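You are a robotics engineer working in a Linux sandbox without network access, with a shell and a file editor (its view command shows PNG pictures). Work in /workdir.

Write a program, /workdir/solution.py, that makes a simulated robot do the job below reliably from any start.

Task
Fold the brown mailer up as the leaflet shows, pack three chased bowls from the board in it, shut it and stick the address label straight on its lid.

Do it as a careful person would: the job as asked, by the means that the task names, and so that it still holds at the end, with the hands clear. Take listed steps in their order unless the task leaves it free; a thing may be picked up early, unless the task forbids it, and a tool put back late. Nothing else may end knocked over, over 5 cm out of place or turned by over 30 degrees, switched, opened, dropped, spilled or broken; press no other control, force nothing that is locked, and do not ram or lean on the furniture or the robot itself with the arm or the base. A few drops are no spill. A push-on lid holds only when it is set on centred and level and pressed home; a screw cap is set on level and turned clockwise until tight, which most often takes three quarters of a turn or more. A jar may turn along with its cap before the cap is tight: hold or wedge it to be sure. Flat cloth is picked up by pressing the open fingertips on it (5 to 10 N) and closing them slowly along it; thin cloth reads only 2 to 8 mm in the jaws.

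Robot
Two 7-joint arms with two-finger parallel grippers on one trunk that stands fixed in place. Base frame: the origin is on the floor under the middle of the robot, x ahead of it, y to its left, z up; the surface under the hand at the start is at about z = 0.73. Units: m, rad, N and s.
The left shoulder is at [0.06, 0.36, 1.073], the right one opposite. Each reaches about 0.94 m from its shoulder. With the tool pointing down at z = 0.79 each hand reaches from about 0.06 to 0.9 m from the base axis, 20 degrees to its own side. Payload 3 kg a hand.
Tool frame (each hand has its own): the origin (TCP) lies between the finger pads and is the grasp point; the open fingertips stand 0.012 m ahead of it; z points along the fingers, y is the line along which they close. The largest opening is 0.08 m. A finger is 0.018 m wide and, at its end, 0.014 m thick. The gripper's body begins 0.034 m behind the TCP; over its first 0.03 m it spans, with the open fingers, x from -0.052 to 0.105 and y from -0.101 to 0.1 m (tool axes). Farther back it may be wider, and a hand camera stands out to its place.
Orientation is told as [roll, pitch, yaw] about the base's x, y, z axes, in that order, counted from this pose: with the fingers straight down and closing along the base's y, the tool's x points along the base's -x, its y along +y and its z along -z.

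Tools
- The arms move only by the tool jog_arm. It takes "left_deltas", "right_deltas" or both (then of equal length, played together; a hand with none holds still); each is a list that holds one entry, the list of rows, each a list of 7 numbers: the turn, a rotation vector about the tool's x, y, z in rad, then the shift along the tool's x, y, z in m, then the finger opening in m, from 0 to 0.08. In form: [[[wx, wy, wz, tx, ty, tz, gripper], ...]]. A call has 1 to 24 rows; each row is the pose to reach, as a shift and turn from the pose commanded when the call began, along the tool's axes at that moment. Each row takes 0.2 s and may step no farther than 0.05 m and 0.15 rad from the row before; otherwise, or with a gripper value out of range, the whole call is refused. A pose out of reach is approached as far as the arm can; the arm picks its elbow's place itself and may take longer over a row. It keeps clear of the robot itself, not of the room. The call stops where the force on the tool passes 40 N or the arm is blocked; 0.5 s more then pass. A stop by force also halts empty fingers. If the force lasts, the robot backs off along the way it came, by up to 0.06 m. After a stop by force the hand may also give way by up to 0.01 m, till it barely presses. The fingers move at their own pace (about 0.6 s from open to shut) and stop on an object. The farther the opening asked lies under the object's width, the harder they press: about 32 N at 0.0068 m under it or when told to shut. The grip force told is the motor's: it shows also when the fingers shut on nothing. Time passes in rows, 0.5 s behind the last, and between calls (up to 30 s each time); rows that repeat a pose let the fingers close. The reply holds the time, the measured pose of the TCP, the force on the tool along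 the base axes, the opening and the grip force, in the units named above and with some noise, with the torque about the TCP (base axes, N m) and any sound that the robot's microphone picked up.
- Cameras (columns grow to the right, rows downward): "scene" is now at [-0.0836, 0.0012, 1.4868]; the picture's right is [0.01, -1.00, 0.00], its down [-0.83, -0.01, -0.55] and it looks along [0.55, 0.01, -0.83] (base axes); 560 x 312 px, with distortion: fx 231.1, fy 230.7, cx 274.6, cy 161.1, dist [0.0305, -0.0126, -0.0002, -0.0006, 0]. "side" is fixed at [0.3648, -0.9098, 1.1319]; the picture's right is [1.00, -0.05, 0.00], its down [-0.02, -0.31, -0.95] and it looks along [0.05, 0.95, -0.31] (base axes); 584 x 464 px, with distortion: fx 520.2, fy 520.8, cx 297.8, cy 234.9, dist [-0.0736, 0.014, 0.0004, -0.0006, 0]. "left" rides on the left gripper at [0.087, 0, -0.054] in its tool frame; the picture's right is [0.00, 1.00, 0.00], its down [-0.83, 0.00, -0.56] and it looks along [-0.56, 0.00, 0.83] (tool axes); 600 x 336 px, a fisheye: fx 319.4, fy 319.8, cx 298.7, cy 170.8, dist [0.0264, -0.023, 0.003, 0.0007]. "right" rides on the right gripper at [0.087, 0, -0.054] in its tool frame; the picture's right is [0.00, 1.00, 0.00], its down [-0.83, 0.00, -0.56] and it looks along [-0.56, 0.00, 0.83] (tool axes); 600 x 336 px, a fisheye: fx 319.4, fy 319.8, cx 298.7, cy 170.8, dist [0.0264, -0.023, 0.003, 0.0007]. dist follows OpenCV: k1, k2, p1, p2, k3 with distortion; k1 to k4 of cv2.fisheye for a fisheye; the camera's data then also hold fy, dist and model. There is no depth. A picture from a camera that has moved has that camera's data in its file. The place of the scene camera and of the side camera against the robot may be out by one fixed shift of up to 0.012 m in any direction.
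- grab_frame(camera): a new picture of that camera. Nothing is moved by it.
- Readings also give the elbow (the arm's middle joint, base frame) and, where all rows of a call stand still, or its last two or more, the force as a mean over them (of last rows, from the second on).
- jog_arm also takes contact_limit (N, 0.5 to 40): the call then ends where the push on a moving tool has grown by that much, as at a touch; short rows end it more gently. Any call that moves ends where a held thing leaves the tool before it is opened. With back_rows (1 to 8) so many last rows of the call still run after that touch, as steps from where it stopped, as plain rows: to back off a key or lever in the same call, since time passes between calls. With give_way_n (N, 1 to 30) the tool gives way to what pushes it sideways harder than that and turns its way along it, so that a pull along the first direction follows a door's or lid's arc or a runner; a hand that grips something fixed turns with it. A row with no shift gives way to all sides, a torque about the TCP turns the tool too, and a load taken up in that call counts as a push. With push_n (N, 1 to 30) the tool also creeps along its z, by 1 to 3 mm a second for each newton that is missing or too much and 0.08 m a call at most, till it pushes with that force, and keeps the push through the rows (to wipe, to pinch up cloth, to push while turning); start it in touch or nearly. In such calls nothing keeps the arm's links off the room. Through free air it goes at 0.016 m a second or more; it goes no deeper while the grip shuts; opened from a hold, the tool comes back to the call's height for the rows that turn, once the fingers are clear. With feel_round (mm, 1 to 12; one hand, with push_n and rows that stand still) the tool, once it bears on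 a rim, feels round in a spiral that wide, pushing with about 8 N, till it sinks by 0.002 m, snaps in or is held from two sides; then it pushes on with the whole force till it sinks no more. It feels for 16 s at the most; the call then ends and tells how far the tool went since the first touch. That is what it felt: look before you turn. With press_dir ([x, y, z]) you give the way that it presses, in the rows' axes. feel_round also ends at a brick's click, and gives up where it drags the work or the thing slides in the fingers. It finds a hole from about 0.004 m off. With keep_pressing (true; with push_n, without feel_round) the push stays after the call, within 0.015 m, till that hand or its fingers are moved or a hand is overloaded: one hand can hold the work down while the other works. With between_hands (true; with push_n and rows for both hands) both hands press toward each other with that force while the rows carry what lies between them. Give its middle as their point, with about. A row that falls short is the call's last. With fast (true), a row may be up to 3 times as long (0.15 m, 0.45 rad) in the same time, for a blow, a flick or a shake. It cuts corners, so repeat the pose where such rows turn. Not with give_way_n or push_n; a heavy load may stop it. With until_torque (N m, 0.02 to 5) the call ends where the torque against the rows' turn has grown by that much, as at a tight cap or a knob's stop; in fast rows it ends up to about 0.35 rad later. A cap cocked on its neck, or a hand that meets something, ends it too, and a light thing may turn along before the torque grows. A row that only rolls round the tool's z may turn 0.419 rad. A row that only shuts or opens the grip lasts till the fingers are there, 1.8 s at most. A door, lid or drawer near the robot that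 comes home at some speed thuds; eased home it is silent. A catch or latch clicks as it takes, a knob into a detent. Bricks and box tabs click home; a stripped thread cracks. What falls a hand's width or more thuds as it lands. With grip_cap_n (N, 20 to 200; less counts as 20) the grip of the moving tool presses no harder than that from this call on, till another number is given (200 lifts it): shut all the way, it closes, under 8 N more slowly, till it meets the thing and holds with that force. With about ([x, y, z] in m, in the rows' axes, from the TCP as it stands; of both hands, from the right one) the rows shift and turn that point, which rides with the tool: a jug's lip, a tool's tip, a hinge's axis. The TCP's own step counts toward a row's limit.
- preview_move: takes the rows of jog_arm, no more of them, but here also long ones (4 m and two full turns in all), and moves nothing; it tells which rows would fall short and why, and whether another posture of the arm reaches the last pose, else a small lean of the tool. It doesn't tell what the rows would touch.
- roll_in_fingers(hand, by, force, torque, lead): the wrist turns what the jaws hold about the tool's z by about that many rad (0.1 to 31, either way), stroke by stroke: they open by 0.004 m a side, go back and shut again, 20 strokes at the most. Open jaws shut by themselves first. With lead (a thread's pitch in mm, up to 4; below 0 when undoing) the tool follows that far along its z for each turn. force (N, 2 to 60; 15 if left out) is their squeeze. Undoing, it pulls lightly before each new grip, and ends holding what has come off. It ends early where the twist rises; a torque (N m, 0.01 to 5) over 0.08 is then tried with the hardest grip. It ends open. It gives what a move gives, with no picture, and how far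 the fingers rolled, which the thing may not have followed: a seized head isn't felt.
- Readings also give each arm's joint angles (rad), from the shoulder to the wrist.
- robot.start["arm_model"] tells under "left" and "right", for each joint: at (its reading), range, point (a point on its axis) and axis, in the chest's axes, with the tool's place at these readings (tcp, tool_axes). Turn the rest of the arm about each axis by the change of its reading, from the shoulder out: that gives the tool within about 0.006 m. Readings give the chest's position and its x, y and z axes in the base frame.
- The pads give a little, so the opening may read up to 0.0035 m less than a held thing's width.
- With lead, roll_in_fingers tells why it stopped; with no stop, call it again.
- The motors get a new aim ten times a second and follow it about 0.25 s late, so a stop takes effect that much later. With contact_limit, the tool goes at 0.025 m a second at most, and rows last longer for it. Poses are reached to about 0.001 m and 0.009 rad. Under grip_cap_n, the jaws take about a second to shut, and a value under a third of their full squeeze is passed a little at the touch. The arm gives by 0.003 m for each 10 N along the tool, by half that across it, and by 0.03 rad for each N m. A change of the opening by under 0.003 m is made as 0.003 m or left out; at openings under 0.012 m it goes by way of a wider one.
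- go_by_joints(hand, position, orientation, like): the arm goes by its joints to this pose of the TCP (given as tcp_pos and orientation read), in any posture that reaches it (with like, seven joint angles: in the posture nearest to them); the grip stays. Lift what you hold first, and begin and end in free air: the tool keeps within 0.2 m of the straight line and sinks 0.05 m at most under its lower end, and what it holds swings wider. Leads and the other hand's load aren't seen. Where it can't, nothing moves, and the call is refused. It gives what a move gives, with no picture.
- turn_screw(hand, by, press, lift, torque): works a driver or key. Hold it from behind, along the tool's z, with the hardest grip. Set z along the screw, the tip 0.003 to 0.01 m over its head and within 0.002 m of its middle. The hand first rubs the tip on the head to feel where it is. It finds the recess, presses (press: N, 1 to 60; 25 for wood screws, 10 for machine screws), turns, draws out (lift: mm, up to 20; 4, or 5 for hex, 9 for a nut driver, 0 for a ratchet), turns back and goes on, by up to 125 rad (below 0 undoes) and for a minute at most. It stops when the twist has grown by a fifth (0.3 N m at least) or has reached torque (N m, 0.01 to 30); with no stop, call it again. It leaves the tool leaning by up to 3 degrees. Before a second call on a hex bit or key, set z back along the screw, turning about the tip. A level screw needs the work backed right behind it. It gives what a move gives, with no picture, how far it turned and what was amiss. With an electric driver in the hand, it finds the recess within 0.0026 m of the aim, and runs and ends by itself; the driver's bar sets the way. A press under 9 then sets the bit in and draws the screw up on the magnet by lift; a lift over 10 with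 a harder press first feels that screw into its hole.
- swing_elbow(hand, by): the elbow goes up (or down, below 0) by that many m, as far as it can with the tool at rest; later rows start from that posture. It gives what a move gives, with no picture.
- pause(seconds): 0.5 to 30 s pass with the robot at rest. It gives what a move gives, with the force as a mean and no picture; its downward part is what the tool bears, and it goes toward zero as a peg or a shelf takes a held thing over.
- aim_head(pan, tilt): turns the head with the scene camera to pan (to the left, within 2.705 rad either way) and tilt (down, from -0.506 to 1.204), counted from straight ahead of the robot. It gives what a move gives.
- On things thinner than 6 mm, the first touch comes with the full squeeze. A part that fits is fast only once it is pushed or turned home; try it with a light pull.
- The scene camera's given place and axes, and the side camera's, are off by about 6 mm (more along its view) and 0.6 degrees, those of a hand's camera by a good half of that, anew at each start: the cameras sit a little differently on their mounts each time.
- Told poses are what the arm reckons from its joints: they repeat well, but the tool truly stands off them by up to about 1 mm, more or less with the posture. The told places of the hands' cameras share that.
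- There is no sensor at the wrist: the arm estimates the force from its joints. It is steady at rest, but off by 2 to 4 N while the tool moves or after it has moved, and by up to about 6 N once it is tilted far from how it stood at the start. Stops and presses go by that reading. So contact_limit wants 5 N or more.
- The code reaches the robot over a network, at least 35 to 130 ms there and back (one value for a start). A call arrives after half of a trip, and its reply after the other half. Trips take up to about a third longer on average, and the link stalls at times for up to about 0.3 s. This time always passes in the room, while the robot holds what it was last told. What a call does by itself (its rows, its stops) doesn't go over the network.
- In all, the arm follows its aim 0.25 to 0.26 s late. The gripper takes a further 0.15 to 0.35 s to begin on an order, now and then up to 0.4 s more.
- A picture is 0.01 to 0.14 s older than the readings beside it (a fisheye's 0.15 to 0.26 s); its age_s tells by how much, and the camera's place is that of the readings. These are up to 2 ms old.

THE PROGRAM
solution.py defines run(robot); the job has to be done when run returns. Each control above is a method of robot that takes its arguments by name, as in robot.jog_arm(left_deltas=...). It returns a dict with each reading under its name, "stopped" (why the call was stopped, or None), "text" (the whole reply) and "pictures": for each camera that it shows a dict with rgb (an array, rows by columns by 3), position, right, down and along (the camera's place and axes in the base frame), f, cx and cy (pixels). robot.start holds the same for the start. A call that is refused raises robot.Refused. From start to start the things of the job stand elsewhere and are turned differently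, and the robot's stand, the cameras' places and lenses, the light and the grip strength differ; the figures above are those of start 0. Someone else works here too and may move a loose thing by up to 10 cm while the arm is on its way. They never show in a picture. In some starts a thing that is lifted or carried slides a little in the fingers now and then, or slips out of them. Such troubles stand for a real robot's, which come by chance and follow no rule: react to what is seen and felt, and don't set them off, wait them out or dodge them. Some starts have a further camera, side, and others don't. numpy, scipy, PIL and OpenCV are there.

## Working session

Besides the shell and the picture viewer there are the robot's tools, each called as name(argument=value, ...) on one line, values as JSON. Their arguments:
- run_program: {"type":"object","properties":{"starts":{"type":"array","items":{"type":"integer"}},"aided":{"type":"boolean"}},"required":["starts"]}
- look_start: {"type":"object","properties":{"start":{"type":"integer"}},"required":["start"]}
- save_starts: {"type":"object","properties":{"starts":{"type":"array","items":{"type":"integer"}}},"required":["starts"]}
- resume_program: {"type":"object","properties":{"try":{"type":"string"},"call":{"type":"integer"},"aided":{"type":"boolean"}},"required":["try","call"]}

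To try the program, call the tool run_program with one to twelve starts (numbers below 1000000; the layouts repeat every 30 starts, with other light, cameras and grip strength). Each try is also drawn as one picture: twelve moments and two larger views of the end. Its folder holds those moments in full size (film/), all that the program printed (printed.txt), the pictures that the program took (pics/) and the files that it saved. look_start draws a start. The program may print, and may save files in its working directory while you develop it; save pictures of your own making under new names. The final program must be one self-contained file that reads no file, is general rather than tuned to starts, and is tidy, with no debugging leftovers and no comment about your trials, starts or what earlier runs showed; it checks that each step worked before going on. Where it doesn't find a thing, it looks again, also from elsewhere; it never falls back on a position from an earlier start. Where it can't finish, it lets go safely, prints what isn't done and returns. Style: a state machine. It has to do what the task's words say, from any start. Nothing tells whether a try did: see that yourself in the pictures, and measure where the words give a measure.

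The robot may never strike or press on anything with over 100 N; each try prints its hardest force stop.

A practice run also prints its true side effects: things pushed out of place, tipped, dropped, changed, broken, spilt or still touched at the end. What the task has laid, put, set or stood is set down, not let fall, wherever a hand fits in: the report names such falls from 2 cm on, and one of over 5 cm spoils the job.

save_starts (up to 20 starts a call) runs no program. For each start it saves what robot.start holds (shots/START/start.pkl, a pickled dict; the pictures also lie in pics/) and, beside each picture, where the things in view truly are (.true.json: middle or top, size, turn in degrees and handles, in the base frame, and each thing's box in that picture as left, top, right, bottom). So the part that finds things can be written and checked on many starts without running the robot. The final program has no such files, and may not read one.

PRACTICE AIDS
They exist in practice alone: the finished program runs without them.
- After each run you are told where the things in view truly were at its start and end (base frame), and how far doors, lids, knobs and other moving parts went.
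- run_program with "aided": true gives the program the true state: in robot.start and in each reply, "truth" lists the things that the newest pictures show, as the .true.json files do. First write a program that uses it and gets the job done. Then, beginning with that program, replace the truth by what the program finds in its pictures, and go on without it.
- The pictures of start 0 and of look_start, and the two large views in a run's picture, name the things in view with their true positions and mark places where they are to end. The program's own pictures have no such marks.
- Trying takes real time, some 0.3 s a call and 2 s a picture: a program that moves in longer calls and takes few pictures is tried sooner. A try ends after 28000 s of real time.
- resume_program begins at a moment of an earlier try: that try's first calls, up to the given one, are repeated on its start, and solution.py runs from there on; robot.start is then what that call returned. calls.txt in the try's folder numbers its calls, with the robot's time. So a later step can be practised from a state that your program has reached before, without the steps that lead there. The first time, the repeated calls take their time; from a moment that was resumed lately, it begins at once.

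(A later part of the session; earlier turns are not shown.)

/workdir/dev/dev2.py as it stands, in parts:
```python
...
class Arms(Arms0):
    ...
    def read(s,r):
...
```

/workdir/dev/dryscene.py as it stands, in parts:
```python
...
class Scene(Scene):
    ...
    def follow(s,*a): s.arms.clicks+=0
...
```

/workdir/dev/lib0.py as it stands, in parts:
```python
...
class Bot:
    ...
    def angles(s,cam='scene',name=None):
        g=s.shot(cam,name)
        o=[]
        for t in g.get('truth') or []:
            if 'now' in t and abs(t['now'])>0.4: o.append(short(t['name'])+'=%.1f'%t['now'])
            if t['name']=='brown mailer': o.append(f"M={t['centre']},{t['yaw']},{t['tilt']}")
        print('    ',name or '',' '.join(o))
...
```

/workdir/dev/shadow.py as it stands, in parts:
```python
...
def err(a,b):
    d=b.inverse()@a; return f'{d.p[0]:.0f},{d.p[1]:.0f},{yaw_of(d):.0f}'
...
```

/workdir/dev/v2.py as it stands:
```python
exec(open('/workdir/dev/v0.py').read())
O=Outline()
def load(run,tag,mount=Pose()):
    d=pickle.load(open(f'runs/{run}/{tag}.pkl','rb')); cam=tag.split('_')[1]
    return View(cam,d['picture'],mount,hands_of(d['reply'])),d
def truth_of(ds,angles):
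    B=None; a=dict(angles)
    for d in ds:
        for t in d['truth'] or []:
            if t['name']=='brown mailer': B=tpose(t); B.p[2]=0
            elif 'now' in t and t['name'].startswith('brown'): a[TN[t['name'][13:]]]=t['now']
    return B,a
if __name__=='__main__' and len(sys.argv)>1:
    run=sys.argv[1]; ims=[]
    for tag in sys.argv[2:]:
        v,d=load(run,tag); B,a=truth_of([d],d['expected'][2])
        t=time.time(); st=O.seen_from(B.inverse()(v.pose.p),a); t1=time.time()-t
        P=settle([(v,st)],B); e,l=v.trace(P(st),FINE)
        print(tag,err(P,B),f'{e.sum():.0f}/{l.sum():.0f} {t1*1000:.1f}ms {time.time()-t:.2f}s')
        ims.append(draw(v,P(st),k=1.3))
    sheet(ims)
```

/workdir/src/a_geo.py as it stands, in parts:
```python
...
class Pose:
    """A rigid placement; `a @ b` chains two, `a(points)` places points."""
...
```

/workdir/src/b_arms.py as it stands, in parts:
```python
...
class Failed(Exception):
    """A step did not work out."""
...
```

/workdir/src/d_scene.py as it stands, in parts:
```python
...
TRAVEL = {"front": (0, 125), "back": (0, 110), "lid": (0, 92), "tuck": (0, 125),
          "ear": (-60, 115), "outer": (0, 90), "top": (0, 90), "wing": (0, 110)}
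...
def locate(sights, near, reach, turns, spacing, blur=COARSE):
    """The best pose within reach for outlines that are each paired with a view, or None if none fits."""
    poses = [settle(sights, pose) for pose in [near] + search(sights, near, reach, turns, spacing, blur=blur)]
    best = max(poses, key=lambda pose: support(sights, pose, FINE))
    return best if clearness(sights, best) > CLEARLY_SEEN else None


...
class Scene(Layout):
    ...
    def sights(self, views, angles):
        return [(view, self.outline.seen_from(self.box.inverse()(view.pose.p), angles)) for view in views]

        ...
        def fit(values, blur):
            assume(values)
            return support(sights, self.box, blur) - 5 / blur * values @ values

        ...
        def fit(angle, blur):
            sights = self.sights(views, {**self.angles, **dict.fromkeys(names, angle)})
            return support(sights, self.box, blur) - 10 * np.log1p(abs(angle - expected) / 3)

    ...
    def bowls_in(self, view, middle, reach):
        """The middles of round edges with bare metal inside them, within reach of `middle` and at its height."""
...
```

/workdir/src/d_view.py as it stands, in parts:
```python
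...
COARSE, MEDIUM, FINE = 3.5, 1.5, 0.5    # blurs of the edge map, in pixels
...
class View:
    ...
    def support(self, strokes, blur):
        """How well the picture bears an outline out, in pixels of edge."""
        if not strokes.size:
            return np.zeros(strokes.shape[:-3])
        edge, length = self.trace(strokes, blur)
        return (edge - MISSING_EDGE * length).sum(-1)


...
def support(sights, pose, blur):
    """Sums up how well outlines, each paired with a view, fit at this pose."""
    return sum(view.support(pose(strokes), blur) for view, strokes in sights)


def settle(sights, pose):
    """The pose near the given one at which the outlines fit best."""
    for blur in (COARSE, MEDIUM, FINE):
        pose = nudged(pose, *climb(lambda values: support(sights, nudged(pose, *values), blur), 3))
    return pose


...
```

```bash
cd /workdir; cat src/d_scene.py; cat dev/mk3 dev/final dev/shadow.py dev/upto.py; cat dev/dry.py | head -120
```

```text
# ---------------------------------------------------------------- seeing

MOUNT_PLAY = vec(2, 2, 5, 0.35, 0.35, 0.35)     # how far a hand's camera may sit off its told place and axes
CLEARLY_SEEN = 0.5                              # share of an outline along which edges must run
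BOWL_RIM = strokes_of(circle(BOWL_RADIUS - 1), 4)
BOWL_SEATS = [vec(0, y, BOWL_HEIGHT) for y in (-95, 0, 95)]
LADEN_BOARD = np.vstack([strokes_of(rectangle(BOARD), 4)] + [BOWL_RIM + seat for seat in BOWL_SEATS])
TRAVEL = {"front": (0, 125), "back": (0, 110), "lid": (0, 92), "tuck": (0, 125),
          "ear": (-60, 115), "outer": (0, 90), "top": (0, 90), "wing": (0, 110)}
LABEL_RIM = strokes_of(rectangle(LABEL), 3)


def clearness(sights, pose):
    """The share of the outlines in view along which the pictures show an edge."""
    edge, length = np.sum([[values.sum() for values in view.trace(pose(strokes), FINE)] for view, strokes in sights], 0)
    return edge / (length + 30)


def locate(sights, near, reach, turns, spacing, blur=COARSE):
    """The best pose within reach for outlines that are each paired with a view, or None if none fits."""
    poses = [settle(sights, pose) for pose in [near] + search(sights, near, reach, turns, spacing, blur=blur)]
    best = max(poses, key=lambda pose: support(sights, pose, FINE))
    return best if clearness(sights, best) > CLEARLY_SEEN else None


def is_apart(bowl, others):
    return all(np.linalg.norm(bowl - other) > 1.3 * BOWL_RADIUS for other in others)


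def in_all(views, strokes):
    return [(view, strokes) for view in views]


class Scene(Layout):
    """Keeps the layout up to date from pictures."""

    def __init__(self, arms):
        super().__init__()
        self.arms, self.outline = arms, Outline()
        self.mounts = {camera: Pose() for camera in ("scene", *HAND.values())}
        self.card_redness = {}

    def view(self, camera):
        picture = self.arms.robot.grab_frame(camera=camera)["pictures"][camera]
        return View(camera, picture, self.mounts[camera], self.arms.hands.values())

    def views(self, *sides):
        self.arms.wait(0.5)
        return [self.view(HAND[side]) for side in sides]

    def sights(self, views, angles):
        return [(view, self.outline.seen_from(self.box.inverse()(view.pose.p), angles)) for view in views]

    # ---- the first look round

    def find_blank(self, tilt):
        """Finds the flat blank roughly with the head's camera, and returns the view."""
        self.arms.read(self.arms.robot.aim_head(pan=0, tilt=tilt))
        self.arms.wait(0.5)
        view = self.view("scene")
        box = locate(self.sights([view], {}), flat(0, 520), (220, 230), np.arange(-180, 180, 6), 12, MEDIUM)
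        if not box:
            raise Failed("the blank is not to be seen")
        self.box = box
        return view

    def take_stock(self, overview, views):
        """Finds all things from an overview and from views of the hands' cameras, which it calibrates."""
        rough = self.box
        self.box = locate(self.sights(views, {}), rough, (120, 120), np.arange(-12, 13, 3), 10) or rough
        self.calibrate(views)
        if any(clearness([sight], self.box) < CLEARLY_SEEN for sight in self.sights(views, {})):
            raise Failed("the views of the blank do not agree")
        overview.pose = self.box @ rough.inverse() @ overview.pose
        self.card_redness = {view.camera: np.median(view.redness(self.box(circle(45)))) for view in views}
        self.edge = self.find_edge(views)
        views = [overview, *views]
        self.board = locate(in_all(views, LADEN_BOARD), flat(-360, self.edge + 200, 0, BOARD_HEIGHT),
                            (170, 170), np.arange(-90, 90, 5), 8)
        label = locate(in_all([view.of_white() for view in views], LABEL_RIM),
                       flat(320, self.edge + 150, 0, LABEL_HEIGHT), (170, 170), np.arange(-90, 90, 10), 8)
        if not (self.board and label):
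            raise Failed("the board or the label is not to be seen")
        self.loose = list(self.board(BOWL_SEATS))
        self.set_label(label)

    def set_label(self, label):
        self.label, self.feeder = label, label @ Pose((0, FEEDER_BEHIND_LABEL, 0))

    def calibrate(self, views):
        """Fits the blank's pose together with how the hands' cameras truly sit on their mounts."""
        sights, start = self.sights(views, {}), self.box

        def assume(values):
            self.box = nudged(start, *values[:3] * (10, 10, 3))
            for camera, offset in zip(HAND.values(), values[3:].reshape(2, 6) * MOUNT_PLAY):
                self.mounts[camera] = Pose(offset[:3], Rotation.from_rotvec(offset[3:], degrees=True).as_matrix())
            for view in views:
                view.pose = view.told @ self.mounts[view.camera]

        def pixels(values):
            assume(values)
            return np.concatenate([view.project(self.box(strokes)).ravel() for view, strokes in sights])

        def fit(values, blur):
            assume(values)
            return support(sights, self.box, blur) - 5 / blur * values @ values

        values = np.zeros(15)
        slopes = np.array([pixels(step) - pixels(values) for step in np.eye(15)])
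        even = np.linalg.inv(np.linalg.cholesky(slopes @ slopes.T / slopes.shape[1] + 0.002 * np.eye(15)))
        for blur in (COARSE, MEDIUM, FINE):
            values += climb(lambda change: fit(values + change @ even, blur), 15) @ even
        assume(values)

    def find_edge(self, views):
        """The depth of the table's front edge: where its wood, redder than the card, begins."""
        nearest = min(self.box(panel[3])[:, 1].min() for panel in PANELS.values())
        depths = np.arange(nearest - 250, nearest + 10)
        grid = np.stack(np.meshgrid(np.arange(-240, 241, 10) + self.box.p[0], depths, 0), -1)[:, :, 0]
        bare = shown = 0
        for view in views:
            weight = view.shows(grid) * (depths < view.pose.p[1])[:, None]
            bare += (weight * (view.redness(grid) < self.card_redness[view.camera] - 0.08)).sum(1)
            shown += weight.sum(1)
        return depths[np.argmax(np.cumsum(2 * bare / (shown + 5) - 1 + (shown < 5)))] + 0.5

    # ---- keeping track

    def follow(self, views, creases):
        """Updates the mailer's pose and the angles of these creases; those in a tuple share one angle."""
        box = locate(self.sights(views, self.angles), self.box, (120, 120), np.arange(-24, 25, 6), 12)
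        if not box:
            raise Failed("the mailer is not to be seen")
        self.box = box
        for reach in (120, 9):
            for names in creases:
                self.measure(views, names if isinstance(names, tuple) else (names,), reach)
            self.box = settle(self.sights(views, self.angles), self.box)

    def measure(self, views, names, reach):
        expected = self.angles[names[0]]

        def fit(angle, blur):
            sights = self.sights(views, {**self.angles, **dict.fromkeys(names, angle)})
            return support(sights, self.box, blur) - 10 * np.log1p(abs(angle - expected) / 3)

        low, high = TRAVEL[names[0].split()[-1]]
        angles = np.unique(np.clip(expected + np.arange(-reach, reach + 1, 3), low, high))
        rough = max(angles, key=lambda angle: fit(angle, MEDIUM))
        self.angles.update(dict.fromkeys(names, max(rough + np.arange(-3, 4), key=lambda angle: fit(angle, FINE))))

    def bowls_in(self, view, middle, reach):
        """The middles of round edges with bare metal inside them, within reach of `middle` and at its height."""
        sights, rims = [(view, BOWL_RIM)], []
        poses = [settle(sights, pose) for pose in search(sights, Pose(middle), reach, [0], 4, 10, MEDIUM)]
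        for pose in sorted(poses, key=lambda pose: -clearness(sights, pose)):
            metal = np.median(view.redness(pose(circle(14)))) < self.card_redness[view.camera] - 0.18
            if metal and clearness(sights, pose) > CLEARLY_SEEN and is_apart(pose.p, rims):
                rims.append(pose.p)
        return rims

    def find_loose_bowls(self, view):
        """Updates the bowls outside the mailer, as far as the view covers them."""
        x, y, _ = view.pose((0, 0, view.pose.p[2]))
        seen = []
        for z in (BOARD_HEIGHT, 0):
            seen += [rim for rim in self.bowls_in(view, (x, y, z + BOWL_HEIGHT), (200, 160))
                     if (distance_to(self.board, BOARD, rim) < 0) == (z > 0)
                     and not self.is_inside(rim) and is_apart(rim, seen)]
        self.loose = seen + [bowl for bowl in self.loose
                             if is_apart(bowl, seen) and view.shows(bowl + circle(BOWL_RADIUS)).mean() < 0.8]

    def find_packed_bowls(self, view):
        rims = self.bowls_in(view, self.box((0, 0, CARD + BOWL_HEIGHT)), (76, 44))
        self.packed = [self.box.inverse()(rim) for rim in rims if self.is_inside(rim)]

    def find_label(self, views, near, reach):
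        """The label's pose within reach of `near` and in its plane, or None."""
        views = [view.of_white().about(near) for view in views]
        label = locate(in_all(views, LABEL_RIM), Pose(), (reach, reach), np.arange(-40, 41, 8), 6)
        return label and near @ label
#!/bin/bash
cd /workdir; cat src/a_geo.py src/b_arms.py src/c_moves.py src/d_layout.py src/d_view.py src/d_scene.py dev/dev2.py dev/shadow.py src/e_job.py $(for f in "$@"; do echo dev/$f; done) > solution.py; python3 -c "import ast;ast.parse(open('solution.py').read())"
#!/bin/bash
cd /workdir; cat src/a_geo.py src/b_arms.py src/c_moves.py src/d_layout.py src/d_view.py src/d_scene.py src/e_job.py > solution.py; python3 -c "import ast;ast.parse(open('solution.py').read())"

# ---- dev: vision with the truth beside it
def tpose(t):
    p=TO_TABLE(1000*np.array(t['centre'])); return flat(p[0],p[1],t['yaw']+90,p[2])
def err(a,b):
    d=b.inverse()@a; return f'{d.p[0]:.0f},{d.p[1]:.0f},{yaw_of(d):.0f}'
def abbr(k): return ''.join(w[0] for w in k.split()).upper()
class Scene(Scene):
    n=0; truth={}; bowls=[]
    def view(s,c):
        g=s.arms.robot.grab_frame(camera=c); s.n+=1
        for t in g.get('truth') or []: s.truth[t['name']]=(s.arms.reply['time'],t)
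        s.bowls=[tpose(t).p for t in g.get('truth') or [] if 'bowl' in t['name']] or s.bowls
        pickle.dump({'picture':g['pictures'][c],'truth':g.get('truth'),'reply':{k:v for k,v in s.arms.reply.items() if k not in('pictures','truth')},'expected':(s.box.p,s.box.R,dict(s.angles)),'mount':(s.mounts[c].p,s.mounts[c].R),'redness':s.card_redness,'where':where()},open(f'p{s.n:02d}_{c}.pkl','wb'))
        return View(c,g['pictures'][c],s.mounts[c],s.arms.hands.values())
    def fresh(s,name):
        t,x=s.truth.get(name,(-9,None)); return x if t==s.arms.reply['time'] else None
    def take_stock(s,*a):
        try: super().take_stock(*a)
        finally: print('   stock',f'M={s.box.p[:2]} y{yaw_of(s.box):.0f} edge',s.edge and round(s.edge),*[f'{n[-6:]} e{err(p,tpose(s.truth[n][1]))}' for n,p in (('brown mailer',s.box),('board',s.board),('address label',s.label)) if p and n in s.truth],*[s.mounts[c].p for c in HAND.values()])
    def follow(s,views,creases):
        old=s.box; super().follow(views,creases); names=[n for c in creases for n in (c[:1] if isinstance(c,tuple) else (c,))]
        T={TN[k[13:]]:s.fresh(k)['now'] for k in s.truth if k.startswith('brown mailer ') and s.fresh(k) and 'now' in s.fresh(k)}; M=s.fresh('brown mailer')
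        print(f'   <{s.n} t{s.arms.reply["time"]:.0f}> M={s.box.p[0]:.0f},{s.box.p[1]:.0f},{yaw_of(s.box):.0f} d={err(s.box,old)}',f'e={err(s.box,tpose(M))}' if M else '',f'q{clearness(s.sights(views,s.angles),s.box):.1f}',
              *[f'{abbr(k)}={s.angles[k]:.0f}'+(f'({T[k]:.0f})' if k in T else '') for k in s.angles if k in names or abs(T.get(k,s.angles[k])-s.angles[k])>6])
    def find_loose_bowls(s,v):
        super().find_loose_bowls(v); print(f'   <{s.n}> loose',*[f'{b[0]:.0f},{b[1]:.0f}'+(f'(e{min(np.linalg.norm((b-t)[:2]) for t in s.bowls):.0f})' if s.bowls else '') for b in s.loose])
    def find_packed_bowls(s,v):
        super().find_packed_bowls(v); print('   packed',*[f'{b[0]:.0f},{b[1]:.0f}' for b in s.packed])
    def find_label(s,views,near,reach):
        p=super().find_label(views,near,reach); t=s.fresh('address label')
        print(f'   <{s.n}> label',p and err(p,near),p and t and f"e={p.p-tpose(t).p} y{yaw_of(p)-yaw_of(tpose(t)):.0f} t{t['tilt']}"); return p
def run(robot):
    job=Job(robot); S=job.states()[:UPTO]; job.states=lambda:S; job.run()
exec(open('/workdir/dev/dry0.py').read())
import io,contextlib
if os.environ.get('EL'): EL.update(eval(os.environ['EL']))
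for arg in sys.argv[1].split(','):
    n,e=arg.split(':'); r=Fake(int(n),float(e),len(sys.argv)>2); r.job=Job(r)
    with contextlib.redirect_stdout(io.StringIO()) as out:
        try: r.job.run()
        except Failed as t: print('FAILED',t)
    print(f'== {arg} t={r.st["time"]:.0f} calls={r.calls} swings={r.swings}',*[l for l in out.getvalue().split('\n') if l.startswith(('Not','FAIL','Trouble'))])
    G={}
    for (kind,w),(v,x) in r.issues.items():
        if not ('card' in kind and v>-2.5): G.setdefault(kind,[]).append((v,x,w))
    for kind,L in G.items():
        seen={}
        for v,x,w in L:
            k=w.split('<')[0].split(':')[0]
            if k not in seen or v<seen[k][0]: seen[k]=(v,x,w)
        print('  '+kind+':',' | '.join(f'{v:.0f} {x} @{w}' for v,x,w in list(seen.values())[:5]),f'(+{len(seen)-5})'*(len(seen)>5))
```

```bash
cd /workdir; cat runs/067_start7/printed.txt | cut -c1-200; cat dev/v3.py; cat dev/show.py; ls runs/067_start7
```

```text
find the things, attempt 1
   stock M=[-33.  562.6] y36 edge 364 mailer e0,0,-0 board e-1,1,-0  label e1,2,-0 [ 2.6  2.3 -1.7] [-0.1  1.  -9.4]
   <9 t35> M=-33,563,36 d=0,0,0 e=1,1,-0 q1.5
lift the front wall, attempt 1
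   <11 t56> M=3,465,9 d=3,20,9 e=-0,1,0 q1.4
   <13 t72> M=1,451,3 d=1,6,3 e=-0,1,-0 q1.4
   <15 t115> M=-1,477,-0 d=-1,25,-3 e=-0,1,-0 q1.1 F=46(86) LFE=-5(-11) RFE=-3(-11)
lift the front wall, attempt 2
   <17 t132> M=-1,469,-0 d=-1,24,-0 e=-1,2,-0 q1.1 F=46(68) RFE=-3(-10)
   !! stopped in row 6 (right hand): the force on the tool passed its limit at 40 N (the readings are from after the stop); the commande t=137 slide:10<bring_to_edge:7
   <19 t149> M=0,451,0 d=0,6,0 e=-1,2,0 q1.1 F=46(68) RFE=-3(-10)
   <21 t193> M=-0,472,-2 d=-0,21,-2 e=-0,2,0 q1.4 F=89(90) LFE=-20(-19) RFE=-20(-19)
exec(open('/workdir/dev/v2.py').read().split("if __name__")[0])
class NoArms:
    def __init__(s): s.robot=s; s.hands={}
    def read(s,r): pass
    def wait(s,t): pass
    def aim_head(s,**k): pass
run='058_start19'; sc=Scene(NoArms()); t=time.time()
sc.view=lambda c: load(run,'p01_scene')[0]
ov=sc.find_blank(0.9); B=truth_of([load(run,'p01_scene')[1]],{})[0]; print(err(sc.box,B),time.time()-t)
vs=[load(run,f'p0{n}_{c}')[0] for n in (2,3,4) for c in HAND.values()]
sc.take_stock(ov,vs); print(err(sc.box,B),sc.edge,time.time()-t,[clearness([s],sc.box) for s in sc.sights(vs,{})])
for c,m in sc.mounts.items(): print(c,m.p,Rotation.from_matrix(m.R).as_rotvec(degrees=True).round(2).tolist())
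s,T=shot(19); print('board',err(sc.board,tpose(T['board'])),'label',err(sc.label,tpose(T['address label'])))
for n in [n for n in range(5,28) if n not in (18,20,22)]:
    L=[load(run,os.path.basename(f)[:-4],sc.mounts[f[:-4].split('_')[-1]]) for f in sorted(glob.glob(f'runs/{run}/p{n:02d}_*.pkl'))]
    ex=L[0][1]['expected']; B,a=truth_of([d for v,d in L],{}); t=time.time()
    sc.box=Pose(ex[0],ex[1]); sc.angles.update(ex[2])
    sc.follow([v for v,d in L],{6:['front','left front ear','right front ear'],7:['left front ear','right front ear'],12:['left outer'],16:['right outer']}.get(n,()))
    print(n,len(L),err(sc.box,B),'q%.2f'%clearness(sc.sights([v for v,d in L],sc.angles),sc.box),' '.join(f"{''.join(w[0] for w in k.split())}{sc.angles[k]:.0f}"+(f"({a[k]})" if k in a else '') for k in sc.hinges() if sc.angles[k] or a.get(k)),f'{time.time()-t:.0f}s',flush=True)
import sys,pickle,numpy as np,cv2
run=sys.argv[1]; ims=[]
for t in sys.argv[2:]:
    d=pickle.load(open(f'/workdir/runs/{run}/{t}.pkl','rb')); im=np.array(d['picture']['rgb'])
    im=(255*(im/255.)**0.7).astype(np.uint8)
    im=cv2.resize(im,(600,336)); cv2.putText(im,t,(4,14),0,.5,(255,255,0),1); ims.append(im)
    tr={x['name'][13:]:x['now'] for x in d['truth'] or [] if 'now' in x}; print(t,tr)
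if len(ims)%2: ims.append(ims[0]*0)
cv2.imwrite('/workdir/v/s.png',np.vstack([np.hstack(ims[i:i+2]) for i in range(0,len(ims),2)])[...,::-1])
calls.txt
film
film.png
log.pkl
p01_scene.pkl
p02_left.pkl
p03_right.pkl
p04_left.pkl
p05_right.pkl
p06_left.pkl
p07_right.pkl
p08_right.pkl
p09_left.pkl
p10_right.pkl
p11_left.pkl
p12_right.pkl
p13_left.pkl
p14_right.pkl
p15_left.pkl
p16_right.pkl
p17_left.pkl
p18_right.pkl
p19_left.pkl
p20_right.pkl
p21_left.pkl
pics
printed.txt
solution.py
```

```bash
cd /workdir; cat dev/v2.py | head -60; cat > dev/v6.py <<'E'
exec(open('/workdir/dev/v2.py').read().split("if __name__")[0])
class NoArms:
    def __init__(s): s.robot=s; s.hands={}
def loadall(run,names):
    L=[]
    for n in names:
        d=pickle.load(open(f'/workdir/runs/{run}/{n}.pkl','rb')); L.append(load(run,n,Pose(*d['mount'])))
    sc=Scene(NoArms()); ex=L[0][1]['expected']; sc.box=Pose(ex[0],ex[1]); sc.angles.update(ex[2]); sc.card_redness=L[0][1]['redness']
    B,a=truth_of([d for v,d in L],{})
    return sc,[v for v,d in L],B,a
if __name__=='__main__':
    sc,vs,B,a=loadall('067_start7',['p14_right','p15_left'])
    print(a,err(sc.box,B),sc.angles['front'])
    b=locate(sc.sights(vs,sc.angles),sc.box,(120,120),np.arange(-24,25,6),12); print(err(b,B))
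    for box in (b,B):
      for ear in (0,-11):
        print(ear,[ (f,round(support(sc.sights(vs,{'front':f,'left front ear':ear,'right front ear':ear}),box,MEDIUM))) for f in range(40,100,4)])
E
python3 dev/v6.py; python3 dev/show.py 067_start7 p14_right p15_left
```

```text
exec(open('/workdir/dev/v0.py').read())
O=Outline()
def load(run,tag,mount=Pose()):
    d=pickle.load(open(f'runs/{run}/{tag}.pkl','rb')); cam=tag.split('_')[1]
    return View(cam,d['picture'],mount,hands_of(d['reply'])),d
def truth_of(ds,angles):
    B=None; a=dict(angles)
    for d in ds:
        for t in d['truth'] or []:
            if t['name']=='brown mailer': B=tpose(t); B.p[2]=0
            elif 'now' in t and t['name'].startswith('brown'): a[TN[t['name'][13:]]]=t['now']
    return B,a
if __name__=='__main__' and len(sys.argv)>1:
    run=sys.argv[1]; ims=[]
    for tag in sys.argv[2:]:
        v,d=load(run,tag); B,a=truth_of([d],d['expected'][2])
        t=time.time(); st=O.seen_from(B.inverse()(v.pose.p),a); t1=time.time()-t
        P=settle([(v,st)],B); e,l=v.trace(P(st),FINE)
        print(tag,err(P,B),f'{e.sum():.0f}/{l.sum():.0f} {t1*1000:.1f}ms {time.time()-t:.2f}s')
        ims.append(draw(v,P(st),k=1.3))
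    sheet(ims)
{'left front ear': -11.4, 'right front ear': -11.4, 'right top': 0.0, 'front': 85.6, 'left top': 0.0, 'right inner': 0.0, 'left outer': -0.0, 'right outer': -0.0, 'left inner': 0.0} [  1.7 -24.6   2.8] 88.088
[-0.3  0.8 -0.3]
0 [(40, 803), (44, 951), (48, 902), (52, 726), (56, 748), (60, 787), (64, 947), (68, 838), (72, 818), (76, 879), (80, 829), (84, 903), (88, 927), (92, 742), (96, 718)]
-11 [(40, 825), (44, 938), (48, 976), (52, 843), (56, 799), (60, 784), (64, 914), (68, 900), (72, 851), (76, 895), (80, 880), (84, 1017), (88, 1067), (92, 813), (96, 775)]
0 [(40, 752), (44, 854), (48, 903), (52, 685), (56, 689), (60, 728), (64, 861), (68, 812), (72, 744), (76, 792), (80, 742), (84, 778), (88, 864), (92, 662), (96, 622)]
-11 [(40, 777), (44, 848), (48, 948), (52, 813), (56, 758), (60, 733), (64, 831), (68, 857), (72, 803), (76, 822), (80, 779), (84, 865), (88, 997), (92, 730), (96, 675)]
p14_right {'left front ear': -11.4, 'right front ear': -11.4, 'right wall top': 0.0, 'front wall': 85.6, 'left wall top': 0.0, 'right inner wall': 0.0, 'left outer wall': -0.0, 'right outer wall': -0.0, 'left inner wall': 0.0}
p15_left {'left front ear': -11.4, 'right front ear': -11.4, 'right wall top': 0.0, 'front wall': 85.6, 'left wall top': 0.0, 'right inner wall': 0.0, 'left outer wall': -0.0, 'right outer wall': -0.0, 'left inner wall': 0.0}
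```

View /workdir/v/s.png

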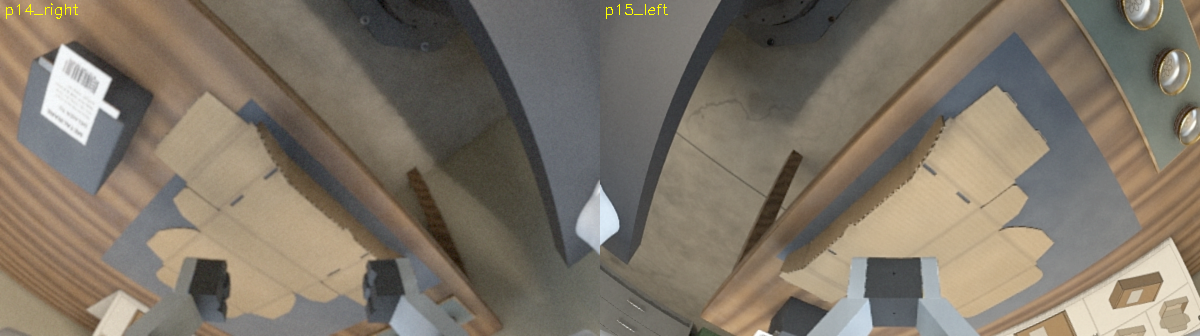

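```bash
cd /workdir; python3 - <<'E'
import re
p='src/d_scene.py'; s=open(p).read()
a=s.index('    def follow(self, views, creases):'); b=s.index('    def bowls_in(')
s=s[:a]+'''    def follow(self, views, creases):
        """Updates the mailer's pose and the angles of these creases; those in a tuple share one angle."""
        box = locate(self.sights(views, self.angles), self.box, (120, 120), np.arange(-24, 25, 6), 12)
        if not box:
            raise Failed("the mailer is not to be seen")
        self.box = box
        creases = [names if isinstance(names, tuple) else (names,) for names in creases]
        fits = [self.refit(views, creases, reaches) for reaches in ((12, 12), (120, 9))[:1 + bool(creases)]]
        _, self.box, angles = max(fits, key=lambda fit: fit[0])
        self.angles.update(angles)

    def refit(self, views, creases, reaches):
        """Fits the creases one by one and then the pose, once for each reach. Returns merit, pose and angles."""
        def merit(angles, blur):
            surprise = sum(np.log1p(abs(angles[names[0]] - self.angles[names[0]]) / 3) for names in creases)
            return support(self.sights(views, angles), box, blur) - 10 * surprise

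        def variants(names, reach, step):
            values = np.clip(angles[names[0]] + np.arange(-reach, reach + 1, step), *TRAVEL[names[0].split()[-1]])
            return [{**angles, **dict.fromkeys(names, value)} for value in np.unique(values)]

        box, angles = self.box, self.angles
        for reach in reaches:
            for names in creases:
                angles = max(variants(names, reach, 3), key=lambda angles: merit(angles, MEDIUM))
                angles = max(variants(names, 3, 1), key=lambda angles: merit(angles, FINE))
            box = settle(self.sights(views, angles), box)
        return merit(angles, FINE), box, angles

'''+s[b:]
open(p,'w').write(s)
E
cat > dev/v7.py <<'E'
exec(open('/workdir/dev/v6.py').read().split("if __name__")[0])
for run,ns in (('067_start7',['p14_right','p15_left']),('067_start7',['p16_right','p17_left']),('067_start7',['p20_right','p21_left'])):
    sc,vs,B,a=loadall(run,ns); t=time.time(); ex=sc.angles['front']
    sc.follow(vs,['front','left front ear','right front ear'])
    print(err(sc.box,B),ex,[(round(sc.angles[k]),a.get(k)) for k in ('front','left front ear','right front ear')],time.time()-t)
E
python3 dev/v7.py; cat dev/dryscene.py; cat dev/dry0.py | head -80
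```

```text
def tpose(t):
    p=TO_TABLE(1000*np.array(t['centre'])); return flat(p[0],p[1],t['yaw']+90,p[2])
class Scene(Scene):
    def views(s,*sides): return [None]*len(sides)
    def find_blank(s,tilt):
        s.T={t['name']:t for t in s.arms.robot.start['truth']}; s.box=tpose(s.T['brown mailer']); s.box.p[2]=0
    def take_stock(s,*a):
        s.edge=s.arms.robot.edge; s.set_label(tpose(s.T['address label']))
        s.loose=[tpose(t).p+(0,0,11) for t in s.arms.robot.start['truth'] if 'bowl' in t['name']]; s.board=tpose(s.T['board'])
    def follow(s,*a): s.arms.clicks+=0
    def find_loose_bowls(s,v): pass
    def find_packed_bowls(s,v): s.packed=[0]*(3-len(s.loose))
    def find_label(s,v,near,reach): return near@Pose((24,0,0)) if reach==72 else near
_read=Arms.read
def read(s,r):
    s.clicks+='roll_side' in where(); return _read(s,r)
Arms.read=read
"""joint-level dry run: dry.py layout edge [card]"""
import sys,pickle,json,glob,os
os.chdir('/workdir')
for f in 'src/a_geo.py src/b_arms.py src/c_moves.py src/d_layout.py src/d_view.py src/d_scene.py dev/chk.py dev/dev2.py dev/dryscene.py src/e_job.py'.split(): exec(compile(open(f).read(),f,'exec'))
DRY=True
class Fake:
    class Refused(Exception): pass
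    def __init__(s,n,edge,card):
        s.start=pickle.load(open(f'shots/{n}/start.pkl','rb')); s.edge=edge; s.card=card; s.issues={}; s.rec=[]
        T={}
        for f in glob.glob(f'shots/{n}/pics/*.true.json'):
            d=json.load(open(f))
            for t in (d if isinstance(d,list) else d['things']): T[t['name']+(str(t['centre']) if 'bowl' in t['name'] else '')]=t
        if 'board' not in T:
            b=sorted(t['centre'] for k,t in T.items() if 'bowl' in k); T['board']={'name':'board','centre':np.mean(b,0),'yaw':np.degrees(np.arctan2(b[-1][1]-b[0][1],b[-1][0]-b[0][0]))-90}
        s.start['truth']=list(T.values()); s.st={k:v for k,v in s.start.items() if k not in('truth','pictures')}; s.st.update(text='',stopped=None); s.calls=0; s.swings=0
        s.q={h:np.array(s.st[h+'_joint angles']) for h in HAND.values()}; s.w={h:80 for h in s.q}; s.lim={h:np.array(s.start['arm_model'][h]['range']).T for h in s.q}
    def issue(s,kind,value,extra=''):
        k=(kind,where())
        if k not in s.issues or value<s.issues[k][0]: s.issues[k]=(value,extra)
    def ik(s,h,q,p,R):
        lo,hi=s.lim[h]; q=np.array(q,float)
        for _ in range(40):
            P,A,t,Q=fk(h,q); e=np.r_[p-t,0.3*Rotation.from_matrix(R@Q.T).as_rotvec()]
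            if np.linalg.norm(e)<1e-4: break
            J=np.vstack([np.cross(A,t-P).T,A.T*0.3])
            for _ in range(2):
                d=J.T@np.linalg.solve(J@J.T+1e-4*np.eye(6),e); J=J*~((q+d<lo+.03)|(q+d>hi-.03))
            q=np.clip(q+d*min(1,0.1/np.abs(d).max()),lo+.03,hi-.03)
        if np.linalg.norm(e)>2e-3: s.issue('REACH '+h,-1000*np.linalg.norm(e),str(np.round(q,1)))
        m=np.minimum(q-lo,hi-q)
        if m.min()<0.06: s.issue('limit '+h,m.min(),f'j{m.argmin()+1}')
        return q
    def tell(s):
        for h,q in s.q.items():
            _,_,t,R=fk(h,q); s.st[h+'_tcp_pos']=list(t); s.st[h+'_orientation']=list(Rotation.from_matrix(R@UPSIDE_DOWN).as_euler('xyz')); s.st[h+'_joint angles']=list(q)
        return dict(s.st)
    def check(s,free):
        g=gap(s.q['left'],s.q['right'])
        if g[0]<20: s.issue('gap',g[0],f'{g[1]}/{g[2]}')
        T={}
        for h,q in s.q.items():
            P,_,t,R=fk(h,q); T[h]=TO_TABLE@Pose(1000*t,R); W=TO_TABLE(1000*P)
            if h=='left' and W[3,0]<-450: s.issue('elbow',W[3,0])
            if W[5,1]<70 and abs(W[5,0])<260: s.issue('trunk '+h,W[5,1],str(W[5].round()))
            if s.card:
                sc=s.job.scene; pts,l=hand_pts(s.w[h]); Q=T[h](pts)
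                if Q[l>=4][:,2].min()<4 and Q[l>=4][Q[l>=4][:,2]<4][:,1].max()>s.edge: s.issue('table '+h,Q[l>=4][:,2].min())
                if sc.feeder:
                    d=np.maximum(distance_to(sc.feeder,FEEDER,Q),Q[:,2]-75).min()
                    if d<6: s.issue('feeder '+h,d)
                    d=min(np.maximum(np.linalg.norm(Q[:,:2]-b[:2],axis=1)-27,Q[:,2]-32).min() for b in sc.loose+[vec(0,0,0)])
                    if d<6 and 'pack' not in where(): s.issue('bowl '+h,d)
                if free and h in free and T[h].p[2]<330:
                    n,(d,b)=min(hcard(T[h],s.w[h],sc.angles,sc.box).items(),key=lambda t:t[1][0])
                    if d<3: s.issue('card '+h,d,f'{n}:{b}')
        if np.linalg.norm(T['left'].p-T['right'].p)<300:
            d=hh(T['left'],s.w['left'],T['right'],s.w['right'])
            if d[0]<6: s.issue('hands',*d)
    def jog_arm(s,**kw):
        s.calls+=1; base={h:fk(h,s.q[h])[2:] for h in s.q}; rows={h:np.array(kw[h+'_deltas'][0]) for h in s.q if h+'_deltas' in kw}
        f=sys._getframe(); free=False
        while f: free|=f.f_code.co_name=='go'; f=f.f_back
        n=len(next(iter(rows.values()))); assert n<=24
        for i in range(n):
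            for h,r in rows.items():
                prev=r[i-1] if i else np.zeros(7); r=r[i]
                assert np.linalg.norm(r[3:6]-prev[3:6])<=0.05,'shift'; assert (Rotation.from_rotvec(prev[:3]).inv()*Rotation.from_rotvec(r[:3])).magnitude()<=0.15,'turn'; assert 0<=r[6]<=0.08
                t,R=base[h]; s.q[h]=s.ik(h,s.q[h],t+R@r[3:6],R@Rotation.from_rotvec(r[:3]).as_matrix()); s.w[h]=r[6]*1000
                k=where(); s.st[h+'_gripper_width']=r[6] or (0.052 if 'pack' in k else 0.009 if 'hold_wall' in k else 0.0003 if 'label' in k else 0.003)
            s.rec.append(('row',where(),{h:(base[h][0]+base[h][1]@r[i][3:6],base[h][1]@Rotation.from_rotvec(r[i][:3]).as_matrix()) for h,r in rows.items()}))
            if s.card is not None: s.check(free and rows)
        s.st['time']+=0.5+0.2*n; return s.tell()
    def go_by_joints(s,hand,position,orientation,like):
        s.swings+=1; q0=s.q[hand]; q1=s.ik(hand,like,np.array(position),Rotation.from_euler('xyz',orientation).as_matrix()@UPSIDE_DOWN)
        a,b=fk(hand,q0)[2],fk(hand,q1)[2]
        for u in np.linspace(0,1,7)[1:]:
            s.q[hand]=q0+u*(q1-q0); p=fk(hand,s.q[hand])[2]; d=1000*segd(p,p,a,b+1e-6)
            if d>45: s.issue('bulge',-d,hand)
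            if p[2]<min(a[2],b[2])-0.02: s.issue('sinks',1000*(p[2]-min(a[2],b[2])),hand)Traceback (most recent call last):
  File "/workdir/dev/v7.py", line 1, in <module>
    exec(open('/workdir/dev/v6.py').read().split("if __name__")[0])
    ~~~~^^^^^^^^^^^^^^^^^^^^^^^^^^^^^^^^^^^^^^^^^^^^^^^^^^^^^^^^^^^
  File "<string>", line 1
    exec(open('/workdir/dev/v2.py').read().split("
                                                 ^
SyntaxError: unterminated string literal (detected at line 1)
```

```bash
cd /workdir; python3 - <<'E'
s=open('dev/v6.py').read(); open('dev/v6.py','w').write(s[:s.index("if __name__=='__main__':\n    sc")])
s=open('dev/v7.py').read(); open('dev/v7.py','w').write(s.replace('''.read().split("if __name__")[0])''','.read())'))
E
python3 dev/v7.py
```

```text
[-0.   1.2 -0.3] 88.088 [(86, 85.6), (-11, -11.4), (-12, -11.4)] 3.1581015586853027
[-0.7  1.7 -0.1] 46.087999999999994 [(54, 68.1), (-3, -10.3), (-2, -10.3)] 2.8200130462646484
[-0.1  1.6  0.2] 88.088 [(89, 89.5), (-20, -19.3), (-20, -19.3)] 2.9176928997039795
```

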